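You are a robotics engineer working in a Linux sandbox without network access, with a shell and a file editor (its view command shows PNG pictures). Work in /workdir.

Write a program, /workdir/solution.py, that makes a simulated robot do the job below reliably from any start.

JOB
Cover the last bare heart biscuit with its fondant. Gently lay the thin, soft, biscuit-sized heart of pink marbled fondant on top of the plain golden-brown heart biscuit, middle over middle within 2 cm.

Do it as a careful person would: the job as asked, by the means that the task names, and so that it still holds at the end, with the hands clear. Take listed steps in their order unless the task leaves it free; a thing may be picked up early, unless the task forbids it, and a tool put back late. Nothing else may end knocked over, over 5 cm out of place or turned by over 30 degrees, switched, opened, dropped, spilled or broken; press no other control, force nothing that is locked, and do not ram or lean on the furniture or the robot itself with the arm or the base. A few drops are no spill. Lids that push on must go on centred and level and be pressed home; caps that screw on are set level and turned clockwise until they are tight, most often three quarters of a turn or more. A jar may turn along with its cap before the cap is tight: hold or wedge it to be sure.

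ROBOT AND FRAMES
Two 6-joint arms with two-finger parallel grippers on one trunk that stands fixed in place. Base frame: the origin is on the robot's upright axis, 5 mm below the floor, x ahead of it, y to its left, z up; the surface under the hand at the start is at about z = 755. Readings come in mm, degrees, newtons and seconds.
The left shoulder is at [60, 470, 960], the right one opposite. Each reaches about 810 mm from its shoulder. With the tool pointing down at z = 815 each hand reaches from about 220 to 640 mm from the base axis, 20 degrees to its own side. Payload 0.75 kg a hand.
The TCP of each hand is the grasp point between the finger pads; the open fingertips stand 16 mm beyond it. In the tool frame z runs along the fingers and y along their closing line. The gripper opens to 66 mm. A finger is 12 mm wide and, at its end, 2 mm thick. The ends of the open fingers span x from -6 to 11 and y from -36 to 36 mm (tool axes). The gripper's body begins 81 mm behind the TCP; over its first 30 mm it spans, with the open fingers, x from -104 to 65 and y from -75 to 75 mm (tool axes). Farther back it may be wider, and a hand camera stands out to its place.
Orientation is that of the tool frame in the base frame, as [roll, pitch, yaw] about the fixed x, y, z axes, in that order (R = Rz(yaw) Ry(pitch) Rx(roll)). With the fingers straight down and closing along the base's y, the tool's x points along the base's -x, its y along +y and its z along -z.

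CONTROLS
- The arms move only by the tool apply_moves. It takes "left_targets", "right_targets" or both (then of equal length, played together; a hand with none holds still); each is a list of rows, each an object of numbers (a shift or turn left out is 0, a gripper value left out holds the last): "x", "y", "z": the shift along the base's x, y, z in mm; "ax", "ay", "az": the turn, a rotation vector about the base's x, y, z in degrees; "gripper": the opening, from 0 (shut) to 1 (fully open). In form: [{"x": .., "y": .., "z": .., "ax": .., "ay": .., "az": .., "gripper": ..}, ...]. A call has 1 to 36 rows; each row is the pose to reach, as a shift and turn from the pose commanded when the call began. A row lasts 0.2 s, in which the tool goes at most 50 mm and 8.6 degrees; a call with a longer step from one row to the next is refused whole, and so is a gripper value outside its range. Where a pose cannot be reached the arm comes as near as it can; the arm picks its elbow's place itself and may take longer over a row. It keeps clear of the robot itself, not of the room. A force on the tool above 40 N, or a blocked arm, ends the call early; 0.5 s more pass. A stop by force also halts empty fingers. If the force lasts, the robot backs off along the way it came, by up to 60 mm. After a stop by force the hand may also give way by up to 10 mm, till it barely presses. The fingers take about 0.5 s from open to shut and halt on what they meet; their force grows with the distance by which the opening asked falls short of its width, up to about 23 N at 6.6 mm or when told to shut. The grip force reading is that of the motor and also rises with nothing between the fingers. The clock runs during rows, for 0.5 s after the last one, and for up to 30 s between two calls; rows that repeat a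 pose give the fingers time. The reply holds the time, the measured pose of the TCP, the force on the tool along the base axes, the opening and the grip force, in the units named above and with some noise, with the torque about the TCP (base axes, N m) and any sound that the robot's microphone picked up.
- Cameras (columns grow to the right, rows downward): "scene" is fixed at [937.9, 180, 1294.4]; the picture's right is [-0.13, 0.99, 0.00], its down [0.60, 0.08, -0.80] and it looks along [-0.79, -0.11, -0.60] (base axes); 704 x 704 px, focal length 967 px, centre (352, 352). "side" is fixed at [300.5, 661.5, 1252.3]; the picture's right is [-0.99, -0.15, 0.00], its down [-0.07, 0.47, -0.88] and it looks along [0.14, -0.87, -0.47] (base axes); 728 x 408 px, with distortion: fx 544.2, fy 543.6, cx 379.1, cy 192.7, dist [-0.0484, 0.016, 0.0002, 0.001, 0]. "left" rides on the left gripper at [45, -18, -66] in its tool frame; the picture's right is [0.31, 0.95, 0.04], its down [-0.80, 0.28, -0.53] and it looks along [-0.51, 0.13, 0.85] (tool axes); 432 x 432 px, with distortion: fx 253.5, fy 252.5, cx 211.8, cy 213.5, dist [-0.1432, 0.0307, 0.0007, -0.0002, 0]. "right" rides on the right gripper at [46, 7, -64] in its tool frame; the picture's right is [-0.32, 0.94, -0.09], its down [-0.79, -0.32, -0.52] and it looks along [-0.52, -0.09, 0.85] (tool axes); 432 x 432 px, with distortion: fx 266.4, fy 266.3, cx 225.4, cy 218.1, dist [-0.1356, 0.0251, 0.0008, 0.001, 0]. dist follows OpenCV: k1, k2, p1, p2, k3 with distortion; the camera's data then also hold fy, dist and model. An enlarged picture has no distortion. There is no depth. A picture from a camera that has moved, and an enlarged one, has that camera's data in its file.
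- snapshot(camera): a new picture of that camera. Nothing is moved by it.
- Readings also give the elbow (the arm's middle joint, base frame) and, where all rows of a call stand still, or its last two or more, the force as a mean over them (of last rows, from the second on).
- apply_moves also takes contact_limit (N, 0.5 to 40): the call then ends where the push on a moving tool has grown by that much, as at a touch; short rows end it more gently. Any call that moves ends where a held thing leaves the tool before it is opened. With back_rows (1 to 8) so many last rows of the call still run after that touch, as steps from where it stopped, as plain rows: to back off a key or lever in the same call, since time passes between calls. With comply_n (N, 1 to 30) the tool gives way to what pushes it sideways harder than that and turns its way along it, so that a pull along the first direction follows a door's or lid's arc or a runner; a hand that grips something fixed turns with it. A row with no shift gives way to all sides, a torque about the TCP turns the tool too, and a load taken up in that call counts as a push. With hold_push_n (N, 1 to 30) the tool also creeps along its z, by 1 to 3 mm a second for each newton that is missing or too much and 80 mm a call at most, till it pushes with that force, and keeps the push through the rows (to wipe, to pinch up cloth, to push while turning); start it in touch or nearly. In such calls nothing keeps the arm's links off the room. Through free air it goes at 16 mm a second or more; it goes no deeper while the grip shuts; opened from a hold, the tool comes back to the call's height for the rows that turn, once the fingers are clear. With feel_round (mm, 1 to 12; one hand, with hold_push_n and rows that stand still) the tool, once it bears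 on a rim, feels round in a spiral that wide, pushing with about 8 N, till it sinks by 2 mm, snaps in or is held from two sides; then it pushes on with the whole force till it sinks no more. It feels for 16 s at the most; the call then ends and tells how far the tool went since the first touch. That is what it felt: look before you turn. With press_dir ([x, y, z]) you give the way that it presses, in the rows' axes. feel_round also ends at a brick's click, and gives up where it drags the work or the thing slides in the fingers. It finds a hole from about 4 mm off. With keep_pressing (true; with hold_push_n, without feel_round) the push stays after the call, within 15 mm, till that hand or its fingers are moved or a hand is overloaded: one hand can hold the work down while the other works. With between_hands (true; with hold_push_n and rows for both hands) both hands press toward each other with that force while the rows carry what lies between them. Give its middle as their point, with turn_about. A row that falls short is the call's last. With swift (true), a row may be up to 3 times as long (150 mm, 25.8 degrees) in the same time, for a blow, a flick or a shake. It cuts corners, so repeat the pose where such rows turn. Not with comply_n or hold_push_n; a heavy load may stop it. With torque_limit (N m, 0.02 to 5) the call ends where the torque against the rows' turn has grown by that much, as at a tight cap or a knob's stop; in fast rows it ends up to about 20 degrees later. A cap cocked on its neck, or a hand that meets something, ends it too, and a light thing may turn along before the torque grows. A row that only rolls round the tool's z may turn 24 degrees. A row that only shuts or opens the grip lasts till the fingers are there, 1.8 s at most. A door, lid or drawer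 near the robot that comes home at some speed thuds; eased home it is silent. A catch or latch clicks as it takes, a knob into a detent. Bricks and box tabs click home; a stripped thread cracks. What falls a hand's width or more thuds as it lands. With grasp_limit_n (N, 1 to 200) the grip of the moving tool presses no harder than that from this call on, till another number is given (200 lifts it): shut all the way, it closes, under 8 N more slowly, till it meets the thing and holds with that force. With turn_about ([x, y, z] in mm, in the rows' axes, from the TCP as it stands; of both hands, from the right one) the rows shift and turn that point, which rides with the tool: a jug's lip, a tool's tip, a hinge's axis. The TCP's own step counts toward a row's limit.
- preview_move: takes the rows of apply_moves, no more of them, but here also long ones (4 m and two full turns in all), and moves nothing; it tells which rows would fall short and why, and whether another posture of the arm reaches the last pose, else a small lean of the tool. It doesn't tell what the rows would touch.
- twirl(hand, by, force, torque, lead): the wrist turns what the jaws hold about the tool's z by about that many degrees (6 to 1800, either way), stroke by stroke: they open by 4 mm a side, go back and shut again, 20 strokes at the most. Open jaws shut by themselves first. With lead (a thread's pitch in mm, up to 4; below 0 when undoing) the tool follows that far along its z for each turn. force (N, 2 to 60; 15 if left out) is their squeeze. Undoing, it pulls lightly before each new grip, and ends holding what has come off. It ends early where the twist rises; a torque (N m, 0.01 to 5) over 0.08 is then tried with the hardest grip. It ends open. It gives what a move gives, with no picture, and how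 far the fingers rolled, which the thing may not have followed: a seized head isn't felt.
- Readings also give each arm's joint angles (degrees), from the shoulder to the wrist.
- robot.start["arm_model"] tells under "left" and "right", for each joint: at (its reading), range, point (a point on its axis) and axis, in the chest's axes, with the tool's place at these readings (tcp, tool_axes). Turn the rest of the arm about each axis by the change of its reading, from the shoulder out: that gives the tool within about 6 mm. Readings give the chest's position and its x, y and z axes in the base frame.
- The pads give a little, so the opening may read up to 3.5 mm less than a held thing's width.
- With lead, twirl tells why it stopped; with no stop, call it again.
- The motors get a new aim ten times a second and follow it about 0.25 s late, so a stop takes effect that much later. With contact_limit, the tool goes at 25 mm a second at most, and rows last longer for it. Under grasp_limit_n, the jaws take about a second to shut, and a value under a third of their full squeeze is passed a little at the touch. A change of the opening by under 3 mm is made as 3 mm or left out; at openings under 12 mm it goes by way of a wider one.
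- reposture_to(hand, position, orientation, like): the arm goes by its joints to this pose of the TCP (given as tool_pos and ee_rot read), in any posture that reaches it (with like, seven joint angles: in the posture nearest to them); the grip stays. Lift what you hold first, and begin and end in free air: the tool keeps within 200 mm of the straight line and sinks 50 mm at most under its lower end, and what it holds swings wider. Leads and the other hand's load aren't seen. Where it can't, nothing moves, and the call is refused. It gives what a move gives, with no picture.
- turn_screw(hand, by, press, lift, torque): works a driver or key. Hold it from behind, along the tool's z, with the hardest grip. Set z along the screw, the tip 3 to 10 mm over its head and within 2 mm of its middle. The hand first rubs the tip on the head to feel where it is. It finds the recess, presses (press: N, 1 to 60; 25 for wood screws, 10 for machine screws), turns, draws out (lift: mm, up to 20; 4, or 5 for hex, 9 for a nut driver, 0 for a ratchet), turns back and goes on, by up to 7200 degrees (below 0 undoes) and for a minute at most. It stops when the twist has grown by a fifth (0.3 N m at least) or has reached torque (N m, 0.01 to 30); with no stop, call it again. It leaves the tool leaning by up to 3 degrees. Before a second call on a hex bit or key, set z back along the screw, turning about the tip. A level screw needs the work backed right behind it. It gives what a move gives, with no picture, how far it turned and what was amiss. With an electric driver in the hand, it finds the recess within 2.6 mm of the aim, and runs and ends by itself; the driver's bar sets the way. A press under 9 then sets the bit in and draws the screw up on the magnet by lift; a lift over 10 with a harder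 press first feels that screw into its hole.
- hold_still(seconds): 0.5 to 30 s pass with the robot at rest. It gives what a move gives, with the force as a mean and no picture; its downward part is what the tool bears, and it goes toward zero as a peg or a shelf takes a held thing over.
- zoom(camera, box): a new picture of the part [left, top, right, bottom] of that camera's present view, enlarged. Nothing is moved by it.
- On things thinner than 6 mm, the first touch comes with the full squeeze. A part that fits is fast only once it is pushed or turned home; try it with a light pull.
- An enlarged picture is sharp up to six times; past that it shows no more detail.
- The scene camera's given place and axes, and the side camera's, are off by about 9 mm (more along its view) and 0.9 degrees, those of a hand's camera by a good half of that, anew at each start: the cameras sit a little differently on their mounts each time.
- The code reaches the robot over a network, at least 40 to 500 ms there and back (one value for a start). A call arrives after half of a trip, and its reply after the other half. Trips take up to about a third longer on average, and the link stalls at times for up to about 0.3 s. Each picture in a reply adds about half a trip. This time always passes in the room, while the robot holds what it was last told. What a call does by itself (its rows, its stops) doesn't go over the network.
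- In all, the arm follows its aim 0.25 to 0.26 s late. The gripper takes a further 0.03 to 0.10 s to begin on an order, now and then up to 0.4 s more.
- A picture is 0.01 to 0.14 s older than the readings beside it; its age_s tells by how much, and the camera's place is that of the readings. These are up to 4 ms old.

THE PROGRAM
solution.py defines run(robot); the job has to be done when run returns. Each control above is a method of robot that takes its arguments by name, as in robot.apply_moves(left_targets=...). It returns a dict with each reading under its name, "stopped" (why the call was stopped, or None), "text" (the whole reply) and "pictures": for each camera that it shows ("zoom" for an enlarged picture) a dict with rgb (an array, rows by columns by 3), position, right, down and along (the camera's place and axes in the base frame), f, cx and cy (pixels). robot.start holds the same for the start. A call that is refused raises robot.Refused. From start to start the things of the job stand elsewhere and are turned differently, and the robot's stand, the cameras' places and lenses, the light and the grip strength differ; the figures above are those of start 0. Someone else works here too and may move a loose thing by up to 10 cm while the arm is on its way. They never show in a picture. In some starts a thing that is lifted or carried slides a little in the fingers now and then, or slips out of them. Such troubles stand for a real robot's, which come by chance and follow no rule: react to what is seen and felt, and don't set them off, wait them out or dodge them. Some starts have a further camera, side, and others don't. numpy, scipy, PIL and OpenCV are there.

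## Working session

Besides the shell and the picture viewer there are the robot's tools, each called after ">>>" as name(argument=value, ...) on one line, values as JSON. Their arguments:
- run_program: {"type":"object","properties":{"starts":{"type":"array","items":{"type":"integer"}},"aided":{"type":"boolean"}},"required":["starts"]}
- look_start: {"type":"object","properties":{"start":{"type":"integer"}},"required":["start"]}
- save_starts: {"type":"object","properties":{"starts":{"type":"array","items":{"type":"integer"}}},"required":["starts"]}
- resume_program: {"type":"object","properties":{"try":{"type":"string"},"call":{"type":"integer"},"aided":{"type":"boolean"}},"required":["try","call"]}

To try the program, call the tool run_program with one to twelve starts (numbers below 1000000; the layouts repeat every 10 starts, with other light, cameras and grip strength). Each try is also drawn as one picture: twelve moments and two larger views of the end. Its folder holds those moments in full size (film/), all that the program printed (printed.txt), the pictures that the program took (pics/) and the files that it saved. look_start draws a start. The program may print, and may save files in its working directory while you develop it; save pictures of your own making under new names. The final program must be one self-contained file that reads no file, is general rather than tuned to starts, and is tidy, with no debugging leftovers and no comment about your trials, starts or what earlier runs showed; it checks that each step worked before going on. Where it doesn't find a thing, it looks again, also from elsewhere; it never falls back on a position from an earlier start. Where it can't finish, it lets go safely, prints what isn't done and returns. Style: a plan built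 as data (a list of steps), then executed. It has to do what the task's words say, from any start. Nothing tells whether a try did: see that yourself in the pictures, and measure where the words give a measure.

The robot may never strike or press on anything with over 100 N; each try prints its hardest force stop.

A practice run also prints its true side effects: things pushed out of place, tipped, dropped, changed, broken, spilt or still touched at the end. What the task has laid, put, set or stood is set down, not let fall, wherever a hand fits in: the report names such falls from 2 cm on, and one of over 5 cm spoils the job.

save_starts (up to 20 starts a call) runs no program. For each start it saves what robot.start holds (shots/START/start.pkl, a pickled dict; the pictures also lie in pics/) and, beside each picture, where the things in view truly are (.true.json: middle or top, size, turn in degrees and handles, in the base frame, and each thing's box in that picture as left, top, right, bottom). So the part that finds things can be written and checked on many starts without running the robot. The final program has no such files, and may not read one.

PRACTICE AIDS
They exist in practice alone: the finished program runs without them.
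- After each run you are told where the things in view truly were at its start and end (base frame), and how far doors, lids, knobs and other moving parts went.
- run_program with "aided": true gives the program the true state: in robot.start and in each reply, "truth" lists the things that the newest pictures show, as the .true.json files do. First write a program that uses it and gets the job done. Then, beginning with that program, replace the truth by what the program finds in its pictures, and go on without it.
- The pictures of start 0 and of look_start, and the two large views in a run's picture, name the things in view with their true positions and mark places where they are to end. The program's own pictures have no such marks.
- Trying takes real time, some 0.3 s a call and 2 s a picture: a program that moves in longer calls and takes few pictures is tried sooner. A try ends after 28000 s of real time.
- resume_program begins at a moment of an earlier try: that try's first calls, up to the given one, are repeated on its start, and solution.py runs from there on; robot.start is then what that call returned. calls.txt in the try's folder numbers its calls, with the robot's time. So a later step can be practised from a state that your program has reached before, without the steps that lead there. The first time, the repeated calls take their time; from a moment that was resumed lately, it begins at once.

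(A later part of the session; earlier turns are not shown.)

```bash
cd /workdir && ls runs | tail -12 && cat dev/p3_job.py
```

```text
014_start16
014_start17
014_start19
015_start17
016_start16
017_start10
017_start11
017_start12
017_start13
017_start14
017_start15
017_start17


RELEASE_OPENING = 9.0
GRIP_FORCE = 4.0
CARRY_HEIGHT = 36.0
BISCUIT_OVER_FONDANT = 14.5
MOST_TILT = 44
MOST_MISS = 16.0
MOST_FAILURES = 10
POLE_TO_ARM, POLE_TO_BODY, POLE_TO_PATH = 90.0, 135.0, 180.0
BODY_CORNERS = np.array([[x, y, -81.0] for x in (-104, 65) for y in (-75, 75)]) - TIP


def log(*a):
    pass


def flat(vector):
    return vector * [1.0, 1.0, 0.0]


def apart(one, other):
    return np.linalg.norm(flat(one - other))


def ring(middle, radius):
    return np.array([middle + radius * turn(UP, angle)[:, 0] for angle in range(0, 360, 15)])


def first(things):
    return next((thing for thing in things if thing), None)


def nearest_on(start, end, point):
    """The point of a straight way that is nearest to an upright line through point."""
    way = flat(end - start)
    return start + (end - start) * np.clip((point - start) @ way / max(way @ way, 1.0), 0.0, 1.0)


def middle_at(heart, level):
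    """Where the middle of a heart's patch is if it lies at this height."""
    eye = heart.top.view.position
    ray = heart.top.points[heart.patch].mean(0) - eye
    return eye + ray * (level - eye[2]) / ray[2]


def bite_for(rotation):
    """How wide to pinch: a wide bite creases the fondant, but leaning fingertips gather less of it."""
    return float(np.interp(np.degrees(np.arccos(-rotation[2, 2])), [14.0, 35.0], [16.0, 22.0]))


@dataclass
class Hold:
    """Where and how the fondant was pinched, and its bearing and offset from the fingertips then."""
    place: np.ndarray
    rotation: np.ndarray
    yaw: float
    offset: np.ndarray


class Job:
    """What is known of the scene, and the steps that work on it."""

    def __init__(self, robot):
        self.robot = robot
        self.arms = [Arm(robot, hand) for hand in ("left", "right")]
        views = {camera: View(picture) for camera, picture in robot.start["pictures"].items()}
        self.fixed = {camera: neutral_of(views[camera]) for camera in ("scene", "side") if camera in views}
        poles = [find_stand(views[camera]) for camera in (*self.fixed, "right")]
        poles = [pole for pole in poles if pole is not None]
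        self.pole = np.median(poles, axis=0) if poles else None
        self.arm = self.fondant = self.biscuit = self.hold = self.board_level = self.laying = None
        self.pinches = 0

    # Moving about

    def allows(self, arm, tip, rotation):
        """Whether the arm can work in this pose and a little above it, clear of the rack and the stand's pole."""
        if (BODY_CORNERS @ rotation[2]).min() < 17:
            return False
        if self.pole is not None:
            link = nearest_on(arm.pivots[SHOULDER], arm.wrist_for(tip, rotation), self.pole)
            if apart(link, self.pole) < POLE_TO_ARM or apart(tip - 110 * rotation[:, 2], self.pole) < POLE_TO_BODY:
                return False
        return arm.reaches(tip, rotation) and arm.reaches(tip + 50 * UP, rotation)

    def posture(self, arm, tip, least_lean=0):
        """The most upright rotation with a level closing line in which the arm can work at tip, or None."""
        outward = bearing(tip - arm.pivots[SHOULDER])
        for lean in range(least_lean, 52, 2):
            if arm.reaches(tip, leaning(outward, lean)):
                for aside in sorted(range(-70, 71, 10), key=abs):
                    if self.allows(arm, tip, leaning(outward + aside, lean)):
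                        return leaning(outward + aside, lean)
        return None

    def travel(self, arm, tip, rotation, opening=None):
        """A long move that gives the stand's pole a wide berth."""
        if self.pole is not None:
            for end in (arm.tip, tip):
                near = nearest_on(arm.tip, end, self.pole)
                gap = apart(near, self.pole)
                if gap < POLE_TO_PATH - 15 and apart(near, tip) > 20:
                    arm.move(near + flat(near - self.pole) * (POLE_TO_PATH / gap - 1))
        arm.move(tip, rotation, opening=opening)

    def rise(self, arm):
        """Take the hand well up from the work."""
        if arm.tip[2] < TABLE_Z + 120:
            arm.move(arm.tip + 25 * UP, pace=6)
            above = flat(arm.tip) + (TABLE_Z + 150) * UP
            arm.move(above, self.posture(arm, above, 16))

    def park(self, arm):
        place = np.array([220.0, np.copysign(250.0, arm.pivots[SHOULDER, 1]), 990.0])
        if np.linalg.norm(arm.tip - place) > 60:
            self.rise(arm)
            self.travel(arm, place, leaning(0, 0))

    def descend(self, place, rotation, doubt, firmness, aside=0.0):
        """Lower the fingertips, at last in small steps, until they bear lightly on what lies at place.

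        A touch shows as the tips trailing their command while the upward force grows; firmness is the
        sum of the two (mm and N) at which to stop, and doubt how far off the height of place may be.
        """
        arm, level, step = self.arm, place[2], 1.2
        arm.move(place + aside + (doubt + 15) * UP, rotation, pace=4)
        arm.move(place + (doubt + 5) * UP, rotation, pace=3, rest=2)
        free, trail = arm.force[2], 0.0
        for _ in range(45):
            before = arm.tip[2]
            arm.move(arm.tip - step * UP, rest=2)
            trail = max(0.0, trail + step - (before - arm.tip[2]) - 0.1)
            load = trail + min(arm.force[2] - free, trail + 1.0)
            log('   t %.1f trail %.1f F %.1f load %.1f' % (arm.tip[2] - level, trail, arm.force[2], load))
            if load > (firmness if arm.tip[2] < level + doubt else firmness + 7):
                return
            if trail < 0.3:
                free = arm.force[2]
        raise Failed("the fingertips met nothing")

    def carry_level(self):
        return self.board_level + BISCUIT_OVER_FONDANT + CARRY_HEIGHT

    def release(self):
        """Open the fingers a little and lift them slowly, since the fold may cling to one of them at first."""
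        arm, place = self.arm, self.arm.tip
        arm.grip(RELEASE_OPENING)
        self.hold, self.fondant.middle = None, place.copy()
        log('SPY open')
        for _ in range(8):
            if arm.tip[2] < place[2] + 22:
                arm.move(flat(place) + (arm.tip[2] + 8) * UP, pace=2)
                log('   up', arm.tip - place)
        log('SPY off')

    def put_back(self):
        """Set the fondant down where it was taken, if the hand holds it."""
        if self.hold is not None:
            place, rotation = self.hold.place, self.hold.rotation
            self.arm.move(flat(place) + self.carry_level() * UP, rotation, pace=7)
            self.descend(place, rotation, 6, 7)
            self.release()

    # Looking

    def fixed_views(self):
        for camera, neutral in self.fixed.items():
            view = View(self.robot.snapshot(camera=camera)["pictures"][camera])
            view.neutral = neutral
            yield view

    def overviews(self):
        """Views of the whole table: as things stand, then with the arms out of the way, then by each hand."""
        yield from self.fixed_views()
        for arm in self.arms:
            self.park(arm)
        yield from self.fixed_views()
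        for arm in self.arms:
            for azimuth in (0, -30, 30):
                lookout, rotation = np.array([400.0, 0.0, TABLE_Z + 190]), leaning(azimuth, 10)
                if self.allows(arm, lookout, rotation):
                    self.travel(arm, lookout, rotation, FULL_OPENING)
                    yield arm.look()
            self.park(arm)

    def views_round(self, place):
        """Views of a place and its surroundings: from here, by the fixed cameras, then from other sides."""
        arm = self.arm
        yield arm.look()
        yield from self.fixed_views()
        for aside in (0, 90, -90, 180):
            tip = place + turn(UP, bearing(arm.pivots[SHOULDER] - place) + aside) @ [85.0, 0.0, 100.0]
            rotation = self.posture(arm, tip)
            if rotation is not None:
                arm.move(tip, rotation, pace=10)
                yield arm.look()
                yield from self.fixed_views()

    def check_hold(self):
        """A picture from the hand, after making sure that more than board, rack or biscuit shows at the fingertips."""
        arm, view = self.arm, self.arm.look()
        below = arm.tip - 8 * UP
        top = TopView(view, below, 30, 0.5)
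        spot = top.visible & (np.linalg.norm(top.points - below, axis=-1) < 13)
        carried = flat(arm.tip - self.fondant.middle)
        share = (top.backdrop() | (top.warmth > 0.5))[spot].mean()
        log('holds', share)
        if share > 0.7:
            self.hold = None
            self.fondant.middle += carried / 2
            raise Slipped("the fondant isn't in the fingers")
        self.fondant.middle += carried
        return view

    def look_past_fondant(self):
        """A picture from the hand with the hanging fondant screened off too."""
        view = self.check_hold()
        view.screens.append(np.vstack([ring(self.arm.tip, 30), ring(self.arm.tip - 18 * UP, 27)]))
        return view

    def viewpoint(self, view, place, tried):
        """A new pose at carrying height from which the hand's camera sees most of a biscuit at place."""
        arm, rated = self.arm, []
        above = flat(place) + self.carry_level() * UP
        for tip in np.vstack([ring(above, 56)[::2], ring(above, 72)[1::2], ring(above, 86)[::2]]):
            rotation = self.posture(arm, tip - 10 * UP)
            if rotation is not None and all(apart(tip, other) > 45 for other in tried):
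                seen = view.sees((ring(place, 42) - tip) @ rotation @ arm.rotation.T + arm.tip).mean()
                rated.append((seen - 0.001 * apart(tip, arm.tip), tip, rotation))
        if not rated:
            raise Failed("the biscuit wasn't found within this hand's reach")
        return max(rated, key=lambda item: item[0])[1:]

    def resting_level(self, heart):
        """The height of a handled fondant by what it lies on, since its outline no longer tells it."""
        top = heart.top
        around = grown(heart.patch, 4 / top.cell) & ~grown(heart.patch, 2 / top.cell) & top.visible
        on_board = top.on_board()[heart.patch].mean()
        return self.board_level + 11 * (1 - on_board) + 6 * min(1.0, 3 * top.golden[around].mean())

    # The steps

    def survey(self):
        self.put_back()
        fondant = biscuit = None
        for view in self.overviews():
            fondant = fondant or find_fondant(TopView(view, [540, 0, FONDANT.rough_top], 280, 1.0), False)
            biscuit = biscuit or find_biscuit(TopView(view, [540, 0, BISCUIT.rough_top], 280, 1.0))
            if fondant and biscuit:
                fondant.middle[2], biscuit.middle[2] = FONDANT.rough_top, BISCUIT.rough_top
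                self.fondant, self.biscuit = fondant, biscuit
                log('survey', self.pole, fondant.middle, biscuit.middle)
                return
        raise Failed("the two hearts weren't both seen")

    def choose_hand(self):
        self.put_back()

        def uprightness(arm):
            rotations = [self.posture(arm, heart.middle) for heart in (self.fondant, self.biscuit)]
            log(arm.hand, [r if r is None else round(np.degrees(np.arccos(-r[2, 2]))) for r in rotations])
            return min(0.0 if rotation is None else -rotation[2, 2] for rotation in rotations)

        idle, self.arm = sorted(self.arms, key=uprightness)
        if not uprightness(self.arm):
            raise Failed("neither hand reaches both hearts")
        self.park(idle)

    def sight_fondant(self):
        arm, handled = self.arm, self.pinches > 0
        distances = [85, 42, 30]
        for _ in range(9):
            last = self.fondant
            rotation = self.posture(arm, last.middle, 10)
            if rotation is None:
                raise Failed("the fondant is out of this hand's reach")
            if len(distances) < 3 and not handled:
                rotation = turn(np.cross(UP, rotation[:, 1]), np.degrees(rotation[:, 1] @ last.normal)) @ rotation
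            self.travel(arm, last.middle - rotation @ [15, 0, distances.pop(0) + 10 * handled], rotation, bite_for(rotation))
            heart = find_fondant(TopView(arm.look(), last.middle, 85, 0.5), handled)
            if heart is None:
                distances = [85, 42, 30]
                tops = (TopView(view, last.middle, 160, 1.0) for view in self.views_round(last.middle))
                heart = first(find_fondant(top, handled) for top in tops)
                if heart is None:
                    raise Failed("the fondant wasn't found")
                heart.middle = middle_at(heart, last.middle[2])
                log('searched')
            elif len(distances) < 2 and apart(heart.middle, last.middle) > 12:
                distances = [42, 30]
            if handled:
                heart.middle = middle_at(heart, self.resting_level(heart))
            self.fondant = heart
            log('F', heart.middle, heart.yaw, heart.seen, heart.agree, heart.patch.sum() * heart.top.cell ** 2)
            if not distances:
                return
        raise Failed("the fondant doesn't stay in one place")

    def pinch(self):
        arm, heart = self.arm, self.fondant
        self.descend(heart.middle, arm.rotation, 8 if self.pinches else 3, 8 + min(self.pinches, 3))
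        if self.pinches:
            heart.middle = middle_at(heart, arm.tip[2])
        else:
            self.board_level = arm.tip[2]
        self.pinches += 1
        arm.grip(0.0, grasp_limit_n=GRIP_FORCE)
        arm.grip(0.0)
        self.hold = Hold(arm.tip, arm.rotation, heart.yaw, flat(heart.middle - arm.tip))
        log('pinched', self.hold.offset, arm.width, 'lean', np.degrees(np.arccos(-arm.rotation[2, 2])), 'twist', wrap(heart.yaw - bearing(arm.rotation[:, 1])))
        if arm.width > RELEASE_OPENING:
            self.release()
            raise Failed("the fingers didn't shut")

    def lift(self):
        arm, hold = self.arm, self.hold
        arm.move(arm.tip + 18 * UP, pace=3)
        arm.move(flat(hold.place) + self.carry_level() * UP, hold.rotation, pace=5)
        log('SPY lifted')
        self.check_hold()

    def sight_biscuit(self):
        view, tried = self.look_past_fondant(), []
        for _ in range(8):
            last = flat(self.biscuit.middle) + (self.board_level + BISCUIT_OVER_FONDANT) * UP
            tip, rotation = self.viewpoint(view, last, tried)
            self.arm.move(tip, rotation, pace=7)
            tried.append(tip)
            view = self.look_past_fondant()
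            heart = find_biscuit(TopView(view, last, 140, 0.6))
            log('B', heart and (heart.middle, heart.yaw, heart.seen, heart.agree, heart.middle - last), self.arm.tip - tip)
            if heart and apart(heart.middle, last) < 35:
                heart.middle[2] = (heart.middle[2] + last[2]) / 2
                self.biscuit = heart
                return
            heart = heart or first(find_biscuit(TopView(other, last, 200, 1.0)) for other in self.fixed_views())
            if heart and apart(heart.middle, last) > 30:
                self.biscuit, tried = heart, []
        raise Failed("the biscuit wasn't found")

    def laying_rotation(self):
        """The rotation that turns the held heart most like the biscuit while tilting it little."""
        arm, hold, biscuit = self.arm, self.hold, self.biscuit

        def cost(option):
            askew, tilt = option
            return min(abs(askew), 60) + 0.1 * abs(askew) + 0.03 * tilt ** 2

        for askew, tilt in sorted(itertools.product(range(-180, 180, 10), range(0, MOST_TILT + 1, 4)), key=cost):
            level = turn(UP, biscuit.yaw - hold.yaw + askew) @ hold.rotation
            for rotation in turn(ring(0.0, 1.0), tilt) @ level:
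                if self.allows(arm, biscuit.middle, rotation):
                    if abs(arm.split(biscuit.middle, rotation)[2]) < arm.limits[ROLL, 1] - 8:
                        log('askew', askew, 'tilt', tilt, 'lean', np.degrees(np.arccos(-rotation[2, 2])), 'roll', arm.split(biscuit.middle, rotation)[1])
                        return rotation
        raise Failed("the biscuit is out of this hand's reach")

    def line_up(self):
        arm, biscuit = self.arm, self.biscuit
        self.laying = rotation = self.laying_rotation()
        ahead = -20 * rotation[:, 0]
        above = ahead + rotation[:, 2] * (CARRY_HEIGHT - ahead[2]) / rotation[2, 2]
        for _ in range(3):
            arm.move(biscuit.middle + above, rotation, pace=7)
            log('SPY rolled', arm.tip - above - biscuit.middle)
            shift, golden, missing = track_biscuit(self.check_hold(), biscuit)
            log('track', shift, golden, missing)
            if golden < 0.08 or missing > 0.08:
                break
            biscuit.middle = biscuit.middle + shift
            if np.linalg.norm(shift) < 15:
                return
        raise Failed("the biscuit isn't where it was")

    def lay(self):
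        """The low edge of a tilted heart is set down first and the rest is drawn away from it."""
        change = self.laying @ self.hold.rotation.T
        place = self.biscuit.middle + FONDANT.thickness * UP - turn(UP, twist(change)) @ self.hold.offset
        self.descend(place, self.laying, 7, 7, aside=18 * flat(change @ UP))
        log('SPY down', self.arm.tip - place)
        self.release()

    def inspect(self):
        arm, biscuit = self.arm, self.biscuit
        arm.move(biscuit.middle - arm.rotation @ [12, 0, 55], pace=8, opening=40.0)
        view = arm.look()
        heart = find_fondant(TopView(view, biscuit.middle + FONDANT.thickness * UP, 85, 0.5), True)
        if heart is None:
            raise Failed("the fondant isn't seen on the biscuit")
        heart.middle = middle_at(heart, biscuit.middle[2] + FONDANT.thickness)
        self.fondant = heart
        views = itertools.chain([view], self.fixed_views())
        bare = first(find_biscuit(TopView(other, biscuit.middle, 160, 1.0)) for other in views)
        if bare and apart(bare.middle, biscuit.middle) > 40:
            self.biscuit = bare
            raise Failed("the biscuit lies bare in another place")
        shift, golden, missing = track_biscuit(view, biscuit)
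        miss = apart(heart.middle, biscuit.middle + shift)
        log('RESULT miss', miss, heart.middle - biscuit.middle - shift, 'shift', shift, golden, missing, 'yaw', wrap(heart.yaw - biscuit.yaw), 'agree', heart.agree, 'area', heart.patch.sum() * .25)
        if missing > 0.08 or miss > MOST_MISS:
            raise Failed("the fondant isn't middle over middle on the biscuit")

    def withdraw(self):
        for arm in self.arms:
            self.rise(arm)

    def give_up(self):
        """Set down what the hand holds and take it away, as far as that can be done."""
        for action in (self.put_back, self.withdraw):
            with contextlib.suppress(Failed, self.robot.Refused):
                action()


@dataclass(frozen=True)
class Step:
    """A step, and the steps to go on from if it fails or if the fondant slips in it."""
    name: str
    action: object
    if_failed: object
    if_slipped: object = Job.choose_hand


PLAN = [
    Step("find the two hearts", Job.survey, Job.survey),
    Step("choose a hand", Job.choose_hand, Job.survey),
    Step("sight the fondant", Job.sight_fondant, Job.choose_hand),
    Step("pinch the fondant", Job.pinch, Job.choose_hand),
    Step("lift the fondant", Job.lift, Job.choose_hand),
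    Step("sight the biscuit", Job.sight_biscuit, Job.choose_hand),
    Step("line the fondant up with the biscuit", Job.line_up, Job.sight_biscuit, Job.inspect),
    Step("lay the fondant on the biscuit", Job.lay, Job.sight_biscuit),
    Step("check that it lies middle over middle", Job.inspect, Job.choose_hand),
    Step("take the hand away", Job.withdraw, Job.withdraw),
]


def run(robot):
    job, actions = Job(robot), [step.action for step in PLAN]
    index = failures = 0
    while index < len(PLAN):
        step = PLAN[index]
        try:
            step.action(job)
            index += 1
        except (Failed, robot.Refused) as trouble:
            print(f"Couldn't {step.name}: {trouble}")
            index = actions.index(step.if_slipped if isinstance(trouble, Slipped) else step.if_failed)
            failures += 1
            if failures == MOST_FAILURES:
                job.give_up()
                print("Not done:", "; ".join(step.name for step in PLAN[index:]))
                return
    print("Done: the fondant lies on the biscuit.")
```

```bash
cd /workdir && cat dev/p2_arm.py dev/dbg2.py dev/mk.py dev/l.py dev/v.py
```

```text
FULL_OPENING = 66.0
SHOULDER, ELBOW, WRIST, ROLL = 1, 2, 4, 5


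class Failed(Exception):
    """A step didn't work."""


class Slipped(Failed):
    """The fondant has left the fingers."""


def leaning(azimuth, lean):
    """The tool pointing down and leaning out along azimuth, its closing line level."""
    return turn(UP, azimuth) @ turn([0, -1, 0], lean) @ np.diag([-1.0, 1.0, -1.0])


def twist(rotation):
    """The part of a rotation that is about the z axis, in degrees."""
    _, _, z, w = Rotation.from_matrix(rotation).as_quat()
    return wrap(2 * np.degrees(np.arctan2(z, w)))


def eased(count):
    """Parts of a way, one a row, that start and end slowly."""
    return 0.5 - 0.5 * np.cos(np.pi * np.arange(1, count + 1) / count)


class Arm:
    """One arm. Moves are planned for the fingertips, and take up the slack of the soft joints."""

    def __init__(self, robot, hand):
        self.robot, self.hand = robot, hand
        model = robot.start["arm_model"][hand]
        used = [i for i, (low, high) in enumerate(model["range"]) if high > low]
        chest, axes = np.array(robot.start["chest position"]), np.array(robot.start["chest axes"])
        self.home = np.array(model["at"])[used]
        self.limits = np.array(model["range"])[used]
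        self.pivots = np.array(model["point"])[used] @ axes + chest
        self.axes = np.array(model["axis"])[used] @ axes
        self.home_tcp = np.array(model["tcp"]) @ axes + chest
        self.home_rotation = Rotation.from_matrix((np.array(model["tool_axes"]) @ axes).T).as_matrix()
        if self.axes[ROLL] @ self.home_rotation[:, 2] < 0:
            self.axes[ROLL], self.home[ROLL] = -self.axes[ROLL], -self.home[ROLL]
        self.slack = np.array([0.3, 2.5, 0.9, 0.3, 0.6, 0.3])
        self.joints = self.home.copy()
        self.read(robot.start)
        self.aim, self.drive = self.joints.copy(), np.zeros(6)
        view = View(robot.start["pictures"][hand])
        self.camera_shift = camera_error(view, self.tcp, self.rotation, self.width)
        self.neutral = neutral_of(view)

    def read(self, reply):
        self.tcp = np.array(reply[self.hand + "_tool_pos"])
        self.rotation = Rotation.from_euler("xyz", reply[self.hand + "_ee_rot"], degrees=True).as_matrix()
        self.tip = self.tcp + self.rotation @ TIP
        self.width = reply[self.hand + "_width"]
        self.force = np.array(reply.get(self.hand + "_mean force", reply[self.hand + "_force"]))
        self.joints = self.inverse(self.tcp, self.rotation, self.joints)

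    def forward(self, joints):
        """The TCP, the tool's rotation and the Jacobian at these joint angles."""
        rotation, shift, pivots, axes = np.eye(3), np.zeros(3), [], []
        for pivot, axis, change in zip(self.pivots, self.axes, joints - self.home):
            pivots.append(rotation @ pivot + shift)
            axes.append(rotation @ axis)
            rotation = rotation @ turn(axis, change)
            shift = pivots[-1] - rotation @ pivot
        tcp = rotation @ self.home_tcp + shift
        return tcp, rotation @ self.home_rotation, np.hstack([np.cross(axes, tcp - pivots), axes]).T

    def inverse(self, tcp, rotation, joints):
        weights = np.array([1.0, 1.0, 1.0, 200.0, 200.0, 200.0])
        for _ in range(60):
            at, facing, jacobian = self.forward(joints)
            miss = weights * np.r_[tcp - at, np.radians(rotvec(rotation @ facing.T))]
            if np.linalg.norm(miss) < 0.02:
                break
            jacobian *= weights[:, None]
            step = np.degrees(np.linalg.solve(jacobian.T @ jacobian + 9.0 * np.eye(6), jacobian.T @ miss))
            joints = joints + step / max(1.0, np.abs(step).max() / 10.0)
        return joints

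    def wrist_for(self, tip, rotation):
        length = np.linalg.norm(self.home_tcp - self.pivots[WRIST])
        return tip - rotation @ (TIP + [0.0, 0.0, length])

    def reaches(self, tip, rotation):
        """Whether the pose leaves the elbow bent and the shoulder some way from its end."""
        shoulder, elbow, wrist = self.pivots[[SHOULDER, ELBOW, WRIST]]
        upper, fore = np.linalg.norm(elbow - shoulder), np.linalg.norm(wrist - elbow)

        def upper_arm_angle(to):
            span = np.linalg.norm(to)
            return np.degrees(np.arccos(to[2] / span) - np.arccos((upper ** 2 + span ** 2 - fore ** 2) / (2 * upper * span)))

        wanted = self.wrist_for(tip, rotation) - shoulder
        if np.linalg.norm(wanted) > 0.98 * (upper + fore):
            return False
        angle = self.home[SHOULDER] + upper_arm_angle(wanted) - upper_arm_angle(wrist - shoulder)
        return angle < self.limits[SHOULDER, 1] - 4.5

    def play(self, aims, opening=None, **options):
        """Command these joint angles, one a row. Returns why that was stopped, or None."""
        for first in range(0, len(aims), 36):
            tcp, rotation, _ = self.forward(self.aim)
            rows = []
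            for self.aim in aims[first:first + 36]:
                at, facing, _ = self.forward(self.aim)
                change = np.r_[at - tcp, rotvec(facing @ rotation.T)]
                rows.append(dict(zip(("x", "y", "z", "ax", "ay", "az"), change.round(3).tolist())))
                if opening is not None:
                    rows[-1]["gripper"] = opening / FULL_OPENING
            reply = self.robot.apply_moves(**{self.hand + "_targets": rows}, **options)
            self.joints = self.aim.copy()
            self.read(reply)
            if reply["stopped"]:
                self.aim, self.drive = self.joints.copy(), np.zeros(6)
                return reply["stopped"]
        return None

    def move(self, tip, rotation=None, pace=20.0, opening=None, rest=1):
        """Take the fingertips straight to tip, by about pace mm a row.

        The joints' friction alone can read as a force that stops a move, so it is taken up again, slower.
        """
        rotation = self.rotation if rotation is None else rotation
        for slowing in (1.0, 0.6, 0.4):
            stopped = self.play(self.path(tip, rotation, pace * slowing, rest), opening)
            if not stopped:
                return
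            log('STOP', self.tip - tip, stopped)
        raise Failed(f"a move was stopped: {stopped}")

    def split(self, tip, rotation):
        """The way to a pose as a swing of the tool's axis and a roll about it, and the last joint's angle there."""
        roll = twist(self.rotation.T @ rotation)
        unrolled = rotation @ turn(UP, -roll)
        before = self.inverse(tip - unrolled @ TIP, unrolled, self.joints)[ROLL]
        after = wrap(before + roll)
        return rotvec(unrolled @ self.rotation.T), after - before, after

    def path(self, tip, rotation, pace, rest):
        """The joint angles to command for a straight move, each joint led by its slack."""
        swing, roll, _ = self.split(tip, rotation)
        count = int(max(np.linalg.norm(tip - self.tip) / pace, np.linalg.norm([*swing, roll]) / 4.5)) + 1
        before, was_driven = self.joints, self.drive
        lag, joints, aims = self.aim - before, before, [self.aim]
        for part in eased(count):
            facing = turn(swing, part) @ self.rotation @ turn(UP, roll * part)
            ahead = self.inverse(self.tip + part * (tip - self.tip) - facing @ TIP, facing, joints)
            moving = np.abs(ahead - joints) > 0.06
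            self.drive = np.where(moving, np.sign(ahead - joints), self.drive)
            joints = np.where(moving, ahead, joints)
            aim = ahead + lag + self.slack * (self.drive - was_driven) / 2
            (at, facing, _), (last_at, last_facing, _) = self.forward(aim), self.forward(aims[-1])
            pieces = int(max(np.linalg.norm(at - last_at) / 45, np.linalg.norm(rotvec(facing @ last_facing.T)) / 8)) + 1
            aims += list(np.linspace(aims[-1], aim, pieces + 1)[1:])
        return aims[1:] + aims[-1:] * rest

    def grip(self, opening, **options):
        self.play([self.aim] * 3, opening, **options)

    def look(self):
        """A new picture of the hand's camera, with the fingers screened off."""
        view = View(self.robot.snapshot(camera=self.hand)["pictures"][self.hand], slack=(8.0, 3.0, 3.0))
        view.position += self.rotation @ self.camera_shift
        view.neutral = self.neutral
        for side in (-1, 1):
            corners = np.vstack([finger_corners(side, self.width, back) for back in (0.0, 68.0)])
            view.screens.append(corners @ self.rotation.T + self.tcp)
        return view


import pickle,traceback
SPY=True
_run=run;_S={}
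def _fmt(x):
    if isinstance(x,np.ndarray): return '['+' '.join('%.1f'%v for v in x.ravel())+']'
    if isinstance(x,(float,np.floating)): return '%.2f'%x if abs(x)<2 else '%.1f'%x
    if isinstance(x,(tuple,list)): return '('+' '.join(map(_fmt,x))+')'
    return str(x)
def _truth(r,name):
    for x in r.get('truth') or []:
        if x['name']==name: return x
def _zoom(cam,P,half=60):
    robot=_S['robot'];v=View(robot.start['pictures'][cam])
    u,w=v.project(P);h=half*v.focal[0]/np.linalg.norm(P-v.position)
    H,W=v.rgb.shape[:2];u=np.clip(u,h,W-h);w=np.clip(w,h,H-h)
    return robot.zoom(camera=cam,box=[int(u-h),int(w-h),int(u+h),int(w+h)])
def log(*a):
    s=' '.join(map(_fmt,a))
    if s.startswith('SPY') and SPY:
        r=_zoom('scene',_S['job'].arm.tip-10*UP);t=_truth(r,'fondant heart');b=_truth(r,'plain heart biscuit')
        s+=' TRUE '+_fmt(t and (t['centre'],t['top_z'],min(c[2] for c in t['corners'])))+_fmt(b and b['centre'])+' tip '+_fmt(_S['job'].arm.tip)
    open('log.txt','a').write(s+'\n')
_print=print
def print(*a):
    _print(*a);log('>>',*a)
_init=Job.__init__
def _i(self,robot): _init(self,robot);_S.update(job=self,robot=robot,views=[])
Job.__init__=_i
_look=Arm.look
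def _l(self):
    v=_look(self);_S['views'].append(dict(view=v.__dict__,tip=self.tip,R=self.rotation,tag=traceback.extract_stack()[-2].name,B=_S['job'].biscuit and (_S['job'].biscuit.middle,_S['job'].biscuit.yaw),F=_S['job'].fondant and _S['job'].fondant.middle.copy()));return v
Arm.look=_l
_play=Arm.play
def _p(self,aims,*a,**k):
    try: return _play(self,aims,*a,**k)
    finally: open('moves.txt','a').write(' '.join(map(_fmt,[self.hand[0],[f.name for f in traceback.extract_stack()][-3],len(aims),self.tip,'F',self.force,np.linalg.norm(self.force),'q',self.joints[1:5],'lag',(self.aim-self.joints)[1:5],''.join('-0+'[int(d)+1] for d in self.drive),self.width]))+'\n')
Arm.play=_p
SMOOTH=False
def _smooth(job):
    a=job.arm;P=job.fondant.middle.copy();R=job.posture(a,P,10)
    _zoom('scene',P,60)
    a.move(P+40*UP,R,opening=0.0,pace=10)
    h=find_fondant(TopView(a.look(),P,85,.5),True)
    if h:P=middle_at(h,P[2])
    job.descend(P,R,5,5);log('SPY pressed');a.move(a.tip+24*UP,pace=4);job.rise(a)
def run(robot):
    try:
        _run(robot)
        if SMOOTH:_smooth(_S['job'])
    finally: pickle.dump(_S['views'],open('data.pkl','wb'))
    _zoom('scene',_S['job'].biscuit.middle,60)
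# mk.py "start:K=V,K=V" ... -> solution.py with per-start experiment settings
import sys,pickle
T={}
for a in sys.argv[1:]:
    ss,kv=a.split(':')
    for s in ss.split(','):
        T[tuple(pickle.load(open(f'/workdir/shots/{s}/start.pkl','rb'))['pictures']['scene']['position'])]=eval(f'dict({kv})')
src=''.join(open(f'/workdir/dev/{f}.py').read() for f in('p1_vision','p2_arm','p3_job','dbg2'))
if T: src+=f'''
_T={ {tuple(map(float,k)):v for k,v in T.items()} }
_run2=run
def run(robot):
    k=min(_T,key=lambda k:np.abs(np.subtract(k,robot.start['pictures']['scene']['position'])).sum())
    globals().update(_T[k]);log('SET',str(_T[k]));_run2(robot)
'''
open('/workdir/solution.py','w').write(src)
print(len(T))
import sys,glob,re
# compact log: l.py runglob [keep-regex]
for d in sorted(glob.glob('/workdir/runs/'+sys.argv[1])):
    print('==',d.split('/')[-1]);L=open(d+'/log.txt').read().splitlines();t=[]
    for l in L+['']:
        if l.startswith('   t'): t.append(l.split());continue
        if t:
            o='touch '+' '.join('%s/%s'%(x[1],x[5]) for x in t[-7:])+' n=%d trail %s'%(len(t),t[-1][3]);t=[]
            if len(sys.argv)<3 or re.search(sys.argv[2],o):print(o)
        if l and (len(sys.argv)<3 or re.search(sys.argv[2],l)):print(l[:150].replace('.0 ',' '))
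import sys;sys.path.insert(0,'/workdir/dev')
from mont import *
import glob,os
# v.py runglob picglob size cols [slice]
ds=sorted(glob.glob('/workdir/runs/'+sys.argv[1]));size=int(sys.argv[3]);cols=int(sys.argv[4])
ims=[]
for d in ds:
  fs=sorted(f for g in sys.argv[2].split(',') for f in glob.glob(d+'/'+(g if '/' in g else 'pics/*'+g+'*')+'.png') if '/000_' not in f)
  if len(sys.argv)>5: fs=eval('fs['+sys.argv[5]+']') if ':' in sys.argv[5] else [fs[int(i)] for i in sys.argv[5].split(',') if -len(fs)<=int(i)<len(fs)]
  for f in fs:
    i=cv2.imread(f);k=size/max(i.shape);i=cv2.resize(i,None,fx=k,fy=k,interpolation=cv2.INTER_AREA)
    i=(255*(i/255.)**float(os.environ.get('GA',0.8))).astype(np.uint8)
    cv2.putText(i,os.path.basename(d).replace('start','')+' '+os.path.basename(f)[:-4],(4,14),0,.45,(0,255,255),1);ims.append(i)
mont(ims,cols,'/workdir/dev/m.png');print(len(ims))
```

```bash
cd /workdir && cat dev/p1_vision.py
```

```text
"""Lay the fondant heart on the bare heart biscuit, outline over outline."""
import contextlib
import itertools
from dataclasses import dataclass

import cv2
import numpy as np
from scipy import ndimage
from scipy.optimize import least_squares, minimize
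from scipy.spatial import ConvexHull
from scipy.spatial.transform import Rotation

UP = np.array([0.0, 0.0, 1.0])
TABLE_Z = 752.0
TIP = np.array([7.0, 0.0, 16.0])


def turn(axis, degrees):
    return Rotation.from_rotvec(np.multiply(axis, degrees), degrees=True).as_matrix()


def rotvec(matrix):
    return Rotation.from_matrix(matrix).as_rotvec(degrees=True)


def wrap(degrees):
    return (degrees + 180.0) % 360.0 - 180.0


def bearing(vector):
    return np.degrees(np.arctan2(vector[..., 1], vector[..., 0]))


def disc(radius):
    size = 2 * max(1, int(round(radius))) + 1
    return cv2.getStructuringElement(cv2.MORPH_ELLIPSE, (size, size))


def grown(mask, radius):
    return cv2.dilate(mask.astype(np.uint8), disc(radius)) > 0


def opened(mask, radius):
    return cv2.morphologyEx(mask.astype(np.uint8), cv2.MORPH_OPEN, disc(radius)) > 0


@dataclass(frozen=True)
class Shape:
    """A flat heart: its radii about its middle, every 10 degrees from its point."""
    name: str
    radii: tuple
    thickness: float
    rough_top: float

    def outside(self, x, y):
        """Signed distance of points from the outline."""
        radii = np.array(self.radii + self.radii[:1])
        place = np.degrees(np.arctan2(y, x)) % 360.0 / 10.0
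        radius = np.interp(place, np.arange(37), radii)
        slope = np.interp(place, np.arange(36) + 0.5, np.abs(np.diff(radii))) / np.radians(10.0)
        return (np.hypot(x, y) - radius) * radius / np.hypot(radius, slope)


FONDANT = Shape("fondant", (
    35.2, 31.9, 27.2, 25.6, 24.7, 24.3, 24.7, 25.6, 27.3, 29.6, 31.9, 33.3, 33.4, 32.4, 30.0, 26.6, 22.4, 18.1,
    15.6, 19.8, 24.2, 27.5, 30.5, 32.9, 34.0, 33.8, 32.2, 29.8, 27.5, 25.7, 24.5, 23.8, 23.8, 24.8, 27.1, 30.3,
), 2.5, TABLE_Z + 9.0)
BISCUIT = Shape("biscuit", (
    34.9, 31.4, 29.0, 27.5, 27.0, 26.9, 27.3, 28.3, 29.6, 31.4, 32.8, 34.0, 34.2, 33.5, 32.0, 29.8, 26.9, 22.2,
    18.2, 21.4, 25.9, 29.6, 32.5, 34.6, 35.3, 34.9, 33.8, 31.8, 29.5, 27.7, 26.5, 26.1, 26.5, 27.5, 29.2, 31.6,
), 4.0, TABLE_Z + 23.0)


@dataclass
class Heart:
    """A heart as seen: middle of its top, bearing of its point, its normal, and how well it fits."""
    middle: np.ndarray
    yaw: float
    normal: np.ndarray
    seen: float
    agree: float
    top: "TopView"
    patch: np.ndarray


class View:
    """A picture with its camera. slack is how far off it may see height (mm) and level (degrees)."""

    def __init__(self, picture, slack=(6.0, 0.7, 0.7)):
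        self.slack = slack
        self.rgb = picture["rgb"]
        self.position = np.array(picture["position"], float)
        self.axes = np.array([picture[key] for key in ("right", "down", "along")], float)
        self.focal = np.array([picture["f"], picture.get("fy", picture["f"])])
        self.centre = np.array([picture["cx"], picture["cy"]])
        self.dist = np.zeros(5) if picture.get("dist") is None else np.array(picture["dist"])
        self.screens = []
        self.neutral = 0.0

    def slopes(self, points):
        local = (np.asarray(points) - self.position) @ self.axes.T
        return local[..., :2] / np.maximum(local[..., 2:], 1.0)

    def project(self, points):
        x, y = np.moveaxis(np.clip(self.slopes(points), -1.6, 1.6), -1, 0)
        k1, k2, p1, p2, k3 = self.dist
        r2 = x * x + y * y
        gain = 1 + r2 * (k1 + r2 * (k2 + r2 * k3))
        bent = [x * gain + 2 * p1 * x * y + p2 * (r2 + 2 * x * x),
                y * gain + 2 * p2 * x * y + p1 * (r2 + 2 * y * y)]
        return np.stack(bent, -1) * self.focal + self.centre

    def sees(self, points):
        """Which points are in the picture and not behind one of its screens."""
        pixels, slopes = self.project(points), self.slopes(points)
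        seen = ((pixels >= 1) & (pixels <= np.array(self.rgb.shape[1::-1]) - 2)).all(-1)
        for corners in self.screens:
            sides = ConvexHull(self.slopes(corners)).equations
            seen &= (slopes @ sides[:, :2].T + sides[:, 2]).max(-1) > 0.015
        return seen


class TopView:
    """A picture redrawn on a level plane, as warmth (log red over blue) and log brightness."""

    def __init__(self, view, middle, half, cell):
        self.view, self.cell = view, cell
        steps = np.arange(-half, half, cell)
        self.points = np.stack(np.meshgrid(steps, steps, 0.0), -1)[:, :, 0] + middle
        pixels = view.project(self.points).astype(np.float32)
        self.visible = view.sees(self.points)
        smooth = cv2.GaussianBlur(view.rgb.astype(np.float32), (0, 0), 0.8)
        logs = np.log(cv2.remap(smooth, pixels, None, cv2.INTER_LINEAR) + 6.0)
        self.warmth = logs[..., 0] - logs[..., 2] - view.neutral
        self.light = logs.mean(-1)
        self.blue = opened(self.visible & (self.warmth < -0.27), 0.8 / cell)
        self.golden = opened(self.visible & (self.warmth > 0.38), 1.0 / cell)

    def backdrop(self):
        """What is surely neither heart: the blue board and the rack's mesh."""
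        wires = ndimage.black_tophat(self.light, size=int(3.0 / self.cell) + 1) > 0.15
        mesh = ~opened(~(wires & self.visible), 6.0 / self.cell)
        return self.blue | opened(mesh & self.visible & ~self.golden, 4.0 / self.cell)

    def on_board(self):
        """What lies within the blue board's outline."""
        board = np.zeros(self.blue.shape, np.uint8)
        labels, _ = ndimage.label(self.blue)
        broad = np.unique(labels[opened(self.blue, 7 / self.cell)])
        if len(broad):
            cells = cv2.findNonZero(np.isin(labels, broad).astype(np.uint8))
            cv2.fillConvexPoly(board, cv2.convexHull(cells), 1)
        return board > 0

    def pale_patches(self):
        """Compact patches of about a biscuit's size that stand out light from what is round them, best first."""
        plain = self.visible & ~self.blue & ~self.golden
        if not plain.any():
            return []
        levels = np.arange(np.median(self.light[plain]), self.light[plain].max(), 0.08)
        rated = []
        for mask in [plain & self.on_board()] + [plain & (self.light > level) for level in levels]:
            labels, _ = ndimage.label(opened(mask, 2.0 / self.cell))
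            areas = np.bincount(labels.ravel()) * self.cell ** 2
            areas[np.r_[0, labels[0], labels[-1], labels[:, 0], labels[:, -1]]] = 0
            for index in np.flatnonzero((areas > 800) & (areas < 4200)):
                patch = ndimage.binary_fill_holes(mask & grown(labels == index, 2.0 / self.cell))
                spread = np.linalg.eigvalsh(np.cov(self.points[patch][:, :2].T)) ** 0.5
                ring = grown(patch, 3.0 / self.cell) & ~grown(patch, 2.0 / self.cell)
                inside = ndimage.maximum_filter(self.light * patch, size=int(10.0 / self.cell))
                apart = self.visible & (~plain | (self.light < inside - 0.3))
                rating = apart[ring].mean() + 0.5 * (~self.visible)[ring].mean()
                if spread[0] > 7.0 and spread[1] < 24.0 and rating > 0.7:
                    rated.append((rating + 0.4 * min(areas[index] / 2400.0, 1.0), patch))
        patches = []
        for _, patch in sorted(rated, key=lambda item: -item[0]):
            if not any((patch & better).any() for better in patches):
                patches.append(patch)
        return patches

    def golden_patches(self):
        """The biscuits, those that touch parted from each other."""
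        mask = ndimage.binary_fill_holes(self.golden)
        cores, count = ndimage.label(ndimage.distance_transform_edt(mask) * self.cell > 11.0)
        away, nearest = ndimage.distance_transform_edt(cores == 0, return_indices=True)
        owner = cores[tuple(nearest)] * (mask & (away * self.cell < 24.0))
        return [owner == index for index in range(1, count + 1)]

    def rim(self, patch):
        """Points on the patch's edge, leaving out where it goes out of sight."""
        edge = patch & ~ndimage.binary_erosion(patch, border_value=1) & ~grown(~self.visible, 2.0 / self.cell)
        return self.points[edge][::max(1, edge.sum() // 150)]


def neutral_of(view):
    """The warmth that the grey of table and rack has in this camera."""
    top = TopView(view, [480, 50, TABLE_Z], 250, 3)
    lit = top.visible & (top.light > np.median(top.light[top.visible]) - 0.8)
    return np.median(top.warmth[lit & (top.warmth > -0.2) & (top.warmth < 0.48)])


def fit_heart(shape, top, patch, rim):
    """The pose of a heart whose silhouette has these rim points."""
    eye, slack, middle = top.view.position, top.view.slack, top.points[patch].mean(0)
    rays = rim - eye

    def faces(pose):
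        frame = turn([pose[4], pose[5], 0.0], 1.0) @ turn(UP, pose[3])
        origin, local = (eye - pose[:3]) @ frame, rays @ frame
        return [(origin + local * ((z - origin[2]) / local[:, 2:])).T[:2] for z in (0.0, -shape.thickness)]

    def misses(pose):
        return np.minimum(*(shape.outside(*face) for face in faces(pose)))

    def residuals(pose, scale):
        miss = misses(pose)
        prior = np.array([pose[2] - middle[2], pose[4], pose[5]]) / slack
        return np.r_[miss / np.sqrt(1 + (miss / scale) ** 2) / np.sqrt(len(miss)), 0.1 * prior]

    starts = sorted((np.r_[middle, yaw, 0.0, 0.0] for yaw in range(0, 360, 20)),
                    key=lambda pose: np.std(misses(pose)))
    rough = min((least_squares(residuals, pose, args=(4.0,), max_nfev=15) for pose in starts[:6]),
                key=lambda fit: fit.cost)
    pose = least_squares(residuals, rough.x, args=(1.0,), max_nfev=30).x
    close = np.abs(misses(pose)) < 1.2
    sectors = np.unique(bearing(faces(pose)[0].T[close]) // 10)
    return Heart(pose[:3], wrap(pose[3]), turn([pose[4], pose[5], 0.0], 1.0) @ UP,
                 len(sectors) / 36.0, close.mean(), top, patch)


def fit_patches(top, shape, patches):
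    """The hearts that fit these patches, the best fit first."""
    outlines = [(patch, top.rim(patch)) for patch in patches if patch.sum() * top.cell ** 2 < 6000]
    hearts = [fit_heart(shape, top, patch, rim) for patch, rim in outlines if len(rim) > 40]
    return sorted(hearts, key=lambda heart: -heart.seen * heart.agree)


def find_biscuit(top):
    """The bare heart biscuit, or None."""
    hearts = fit_patches(top, BISCUIT, top.golden_patches())
    return next((heart for heart in hearts if heart.seen > 0.55 and heart.agree > 0.72), None)


def find_fondant(top, handled):
    """The fondant, or None. Once it has been handled, it need not have its shape."""
    hearts = fit_patches(top, FONDANT, top.pale_patches())
    return next((heart for heart in hearts if handled or (heart.seen > 0.55 and heart.agree > 0.65)), None)


def finger_corners(side, width, back):
    """The corners of a finger's section (tool frame), so far back from its end."""
    front, rear, thick = 8.3 + 0.215 * back, -1.5 - 0.143 * back, 2.2 + 0.405 * back
    inner, outer, z = side * width / 2, side * (width / 2 + thick), TIP[2] - back
    return np.array([[front, outer, z], [front, inner, z], [rear, inner, z], [rear, outer, z]])


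def camera_error(view, tcp, rotation, width):
    """How far a hand's camera sits from its given place (tool frame), from where it sees the open fingers."""
    points, ways = [], []
    for side in (-1, 1):
        end, root = finger_corners(side, width, 0.0), finger_corners(side, width, 20.0)
        for first, last, count in ((root[0], end[0], 14), (end[1], end[2], 8), (end[2], root[2], 14)):
            points += [first + (last - first) * (i + 0.5) / count for i in range(count)]
            ways += [side * (last - first)] * count
    points, ways = np.array(points) @ rotation.T + tcp, np.array(ways) @ rotation.T
    along = view.project(points + 0.01 * ways) - view.project(points)
    outward = along[:, ::-1] * [-1, 1] / np.linalg.norm(along, axis=1, keepdims=True)
    light = np.log(cv2.GaussianBlur(view.rgb.mean(2), (0, 0), 1.2) + 10.0)

    def contrast(shifts, gap):
        pixels = view.project(points - shifts[:, None])
        beside, within = (ndimage.map_coordinates(light.T, np.moveaxis(pixels + way * outward, -1, 0),
                                                  order=1, mode="nearest") for way in (gap, -gap))
        return np.tanh(2.0 * (beside - within)).mean(1)

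    shifts = np.mgrid[-13:14, -13:14, -26:27:2].reshape(3, -1).T @ view.axes
    rough = shifts[contrast(shifts, 3.0).argmax()]
    fit = minimize(lambda shift: -contrast(shift[None], 2.0)[0], rough, method="Nelder-Mead",
                   options={"initial_simplex": rough + np.eye(4, 3), "xatol": 0.05, "fatol": 1e-3})
    return fit.x @ rotation


def find_stand(view):
    """Where the phone stand's pole rises from its dark foot, or None."""
    cell = 4.0
    top = TopView(view, [560, 0, TABLE_Z + 10], 440, cell)
    if top.visible.mean() < 0.1:
        return None
    solid = ndimage.grey_closing(top.light, size=3)
    dark = top.visible & (solid < np.median(solid[top.visible]) - 0.45)

    def count(mask, radius):
        return cv2.filter2D(mask.astype(np.float32), -1, disc(radius / cell), borderType=cv2.BORDER_CONSTANT)

    foot = count(dark, 60) / (count(top.visible, 60) + 100)
    around = (count(dark, 115) - count(dark, 85) + 50) / (count(top.visible, 115) - count(top.visible, 85) + 100)
    score = (foot - around) * (top.points[..., 0] > 280)
    best = np.unravel_index(score.argmax(), score.shape)
    return top.points[best] if score[best] > 0.55 else None


def track_biscuit(view, biscuit):
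    """The shift that best fits a partly hidden biscuit, and the shares of it that show golden and missing."""
    top = TopView(view, biscuit.middle, 75, 0.75)
    x, y, _ = np.moveaxis((top.points - biscuit.middle) @ turn(UP, biscuit.yaw), -1, 0)
    outline = (BISCUIT.outside(x, y) < 0).astype(np.float32)
    outline /= outline.sum()
    golden, missing = (cv2.filter2D(mask.astype(np.float32), -1, outline) for mask in (top.golden, top.backdrop()))
    score = np.where(np.hypot(x, y) < 30, golden - missing - 0.003 * np.hypot(x, y), -np.inf)
    best = np.unravel_index(score.argmax(), score.shape)
    return top.points[best] - biscuit.middle, golden[best], missing[best]
```

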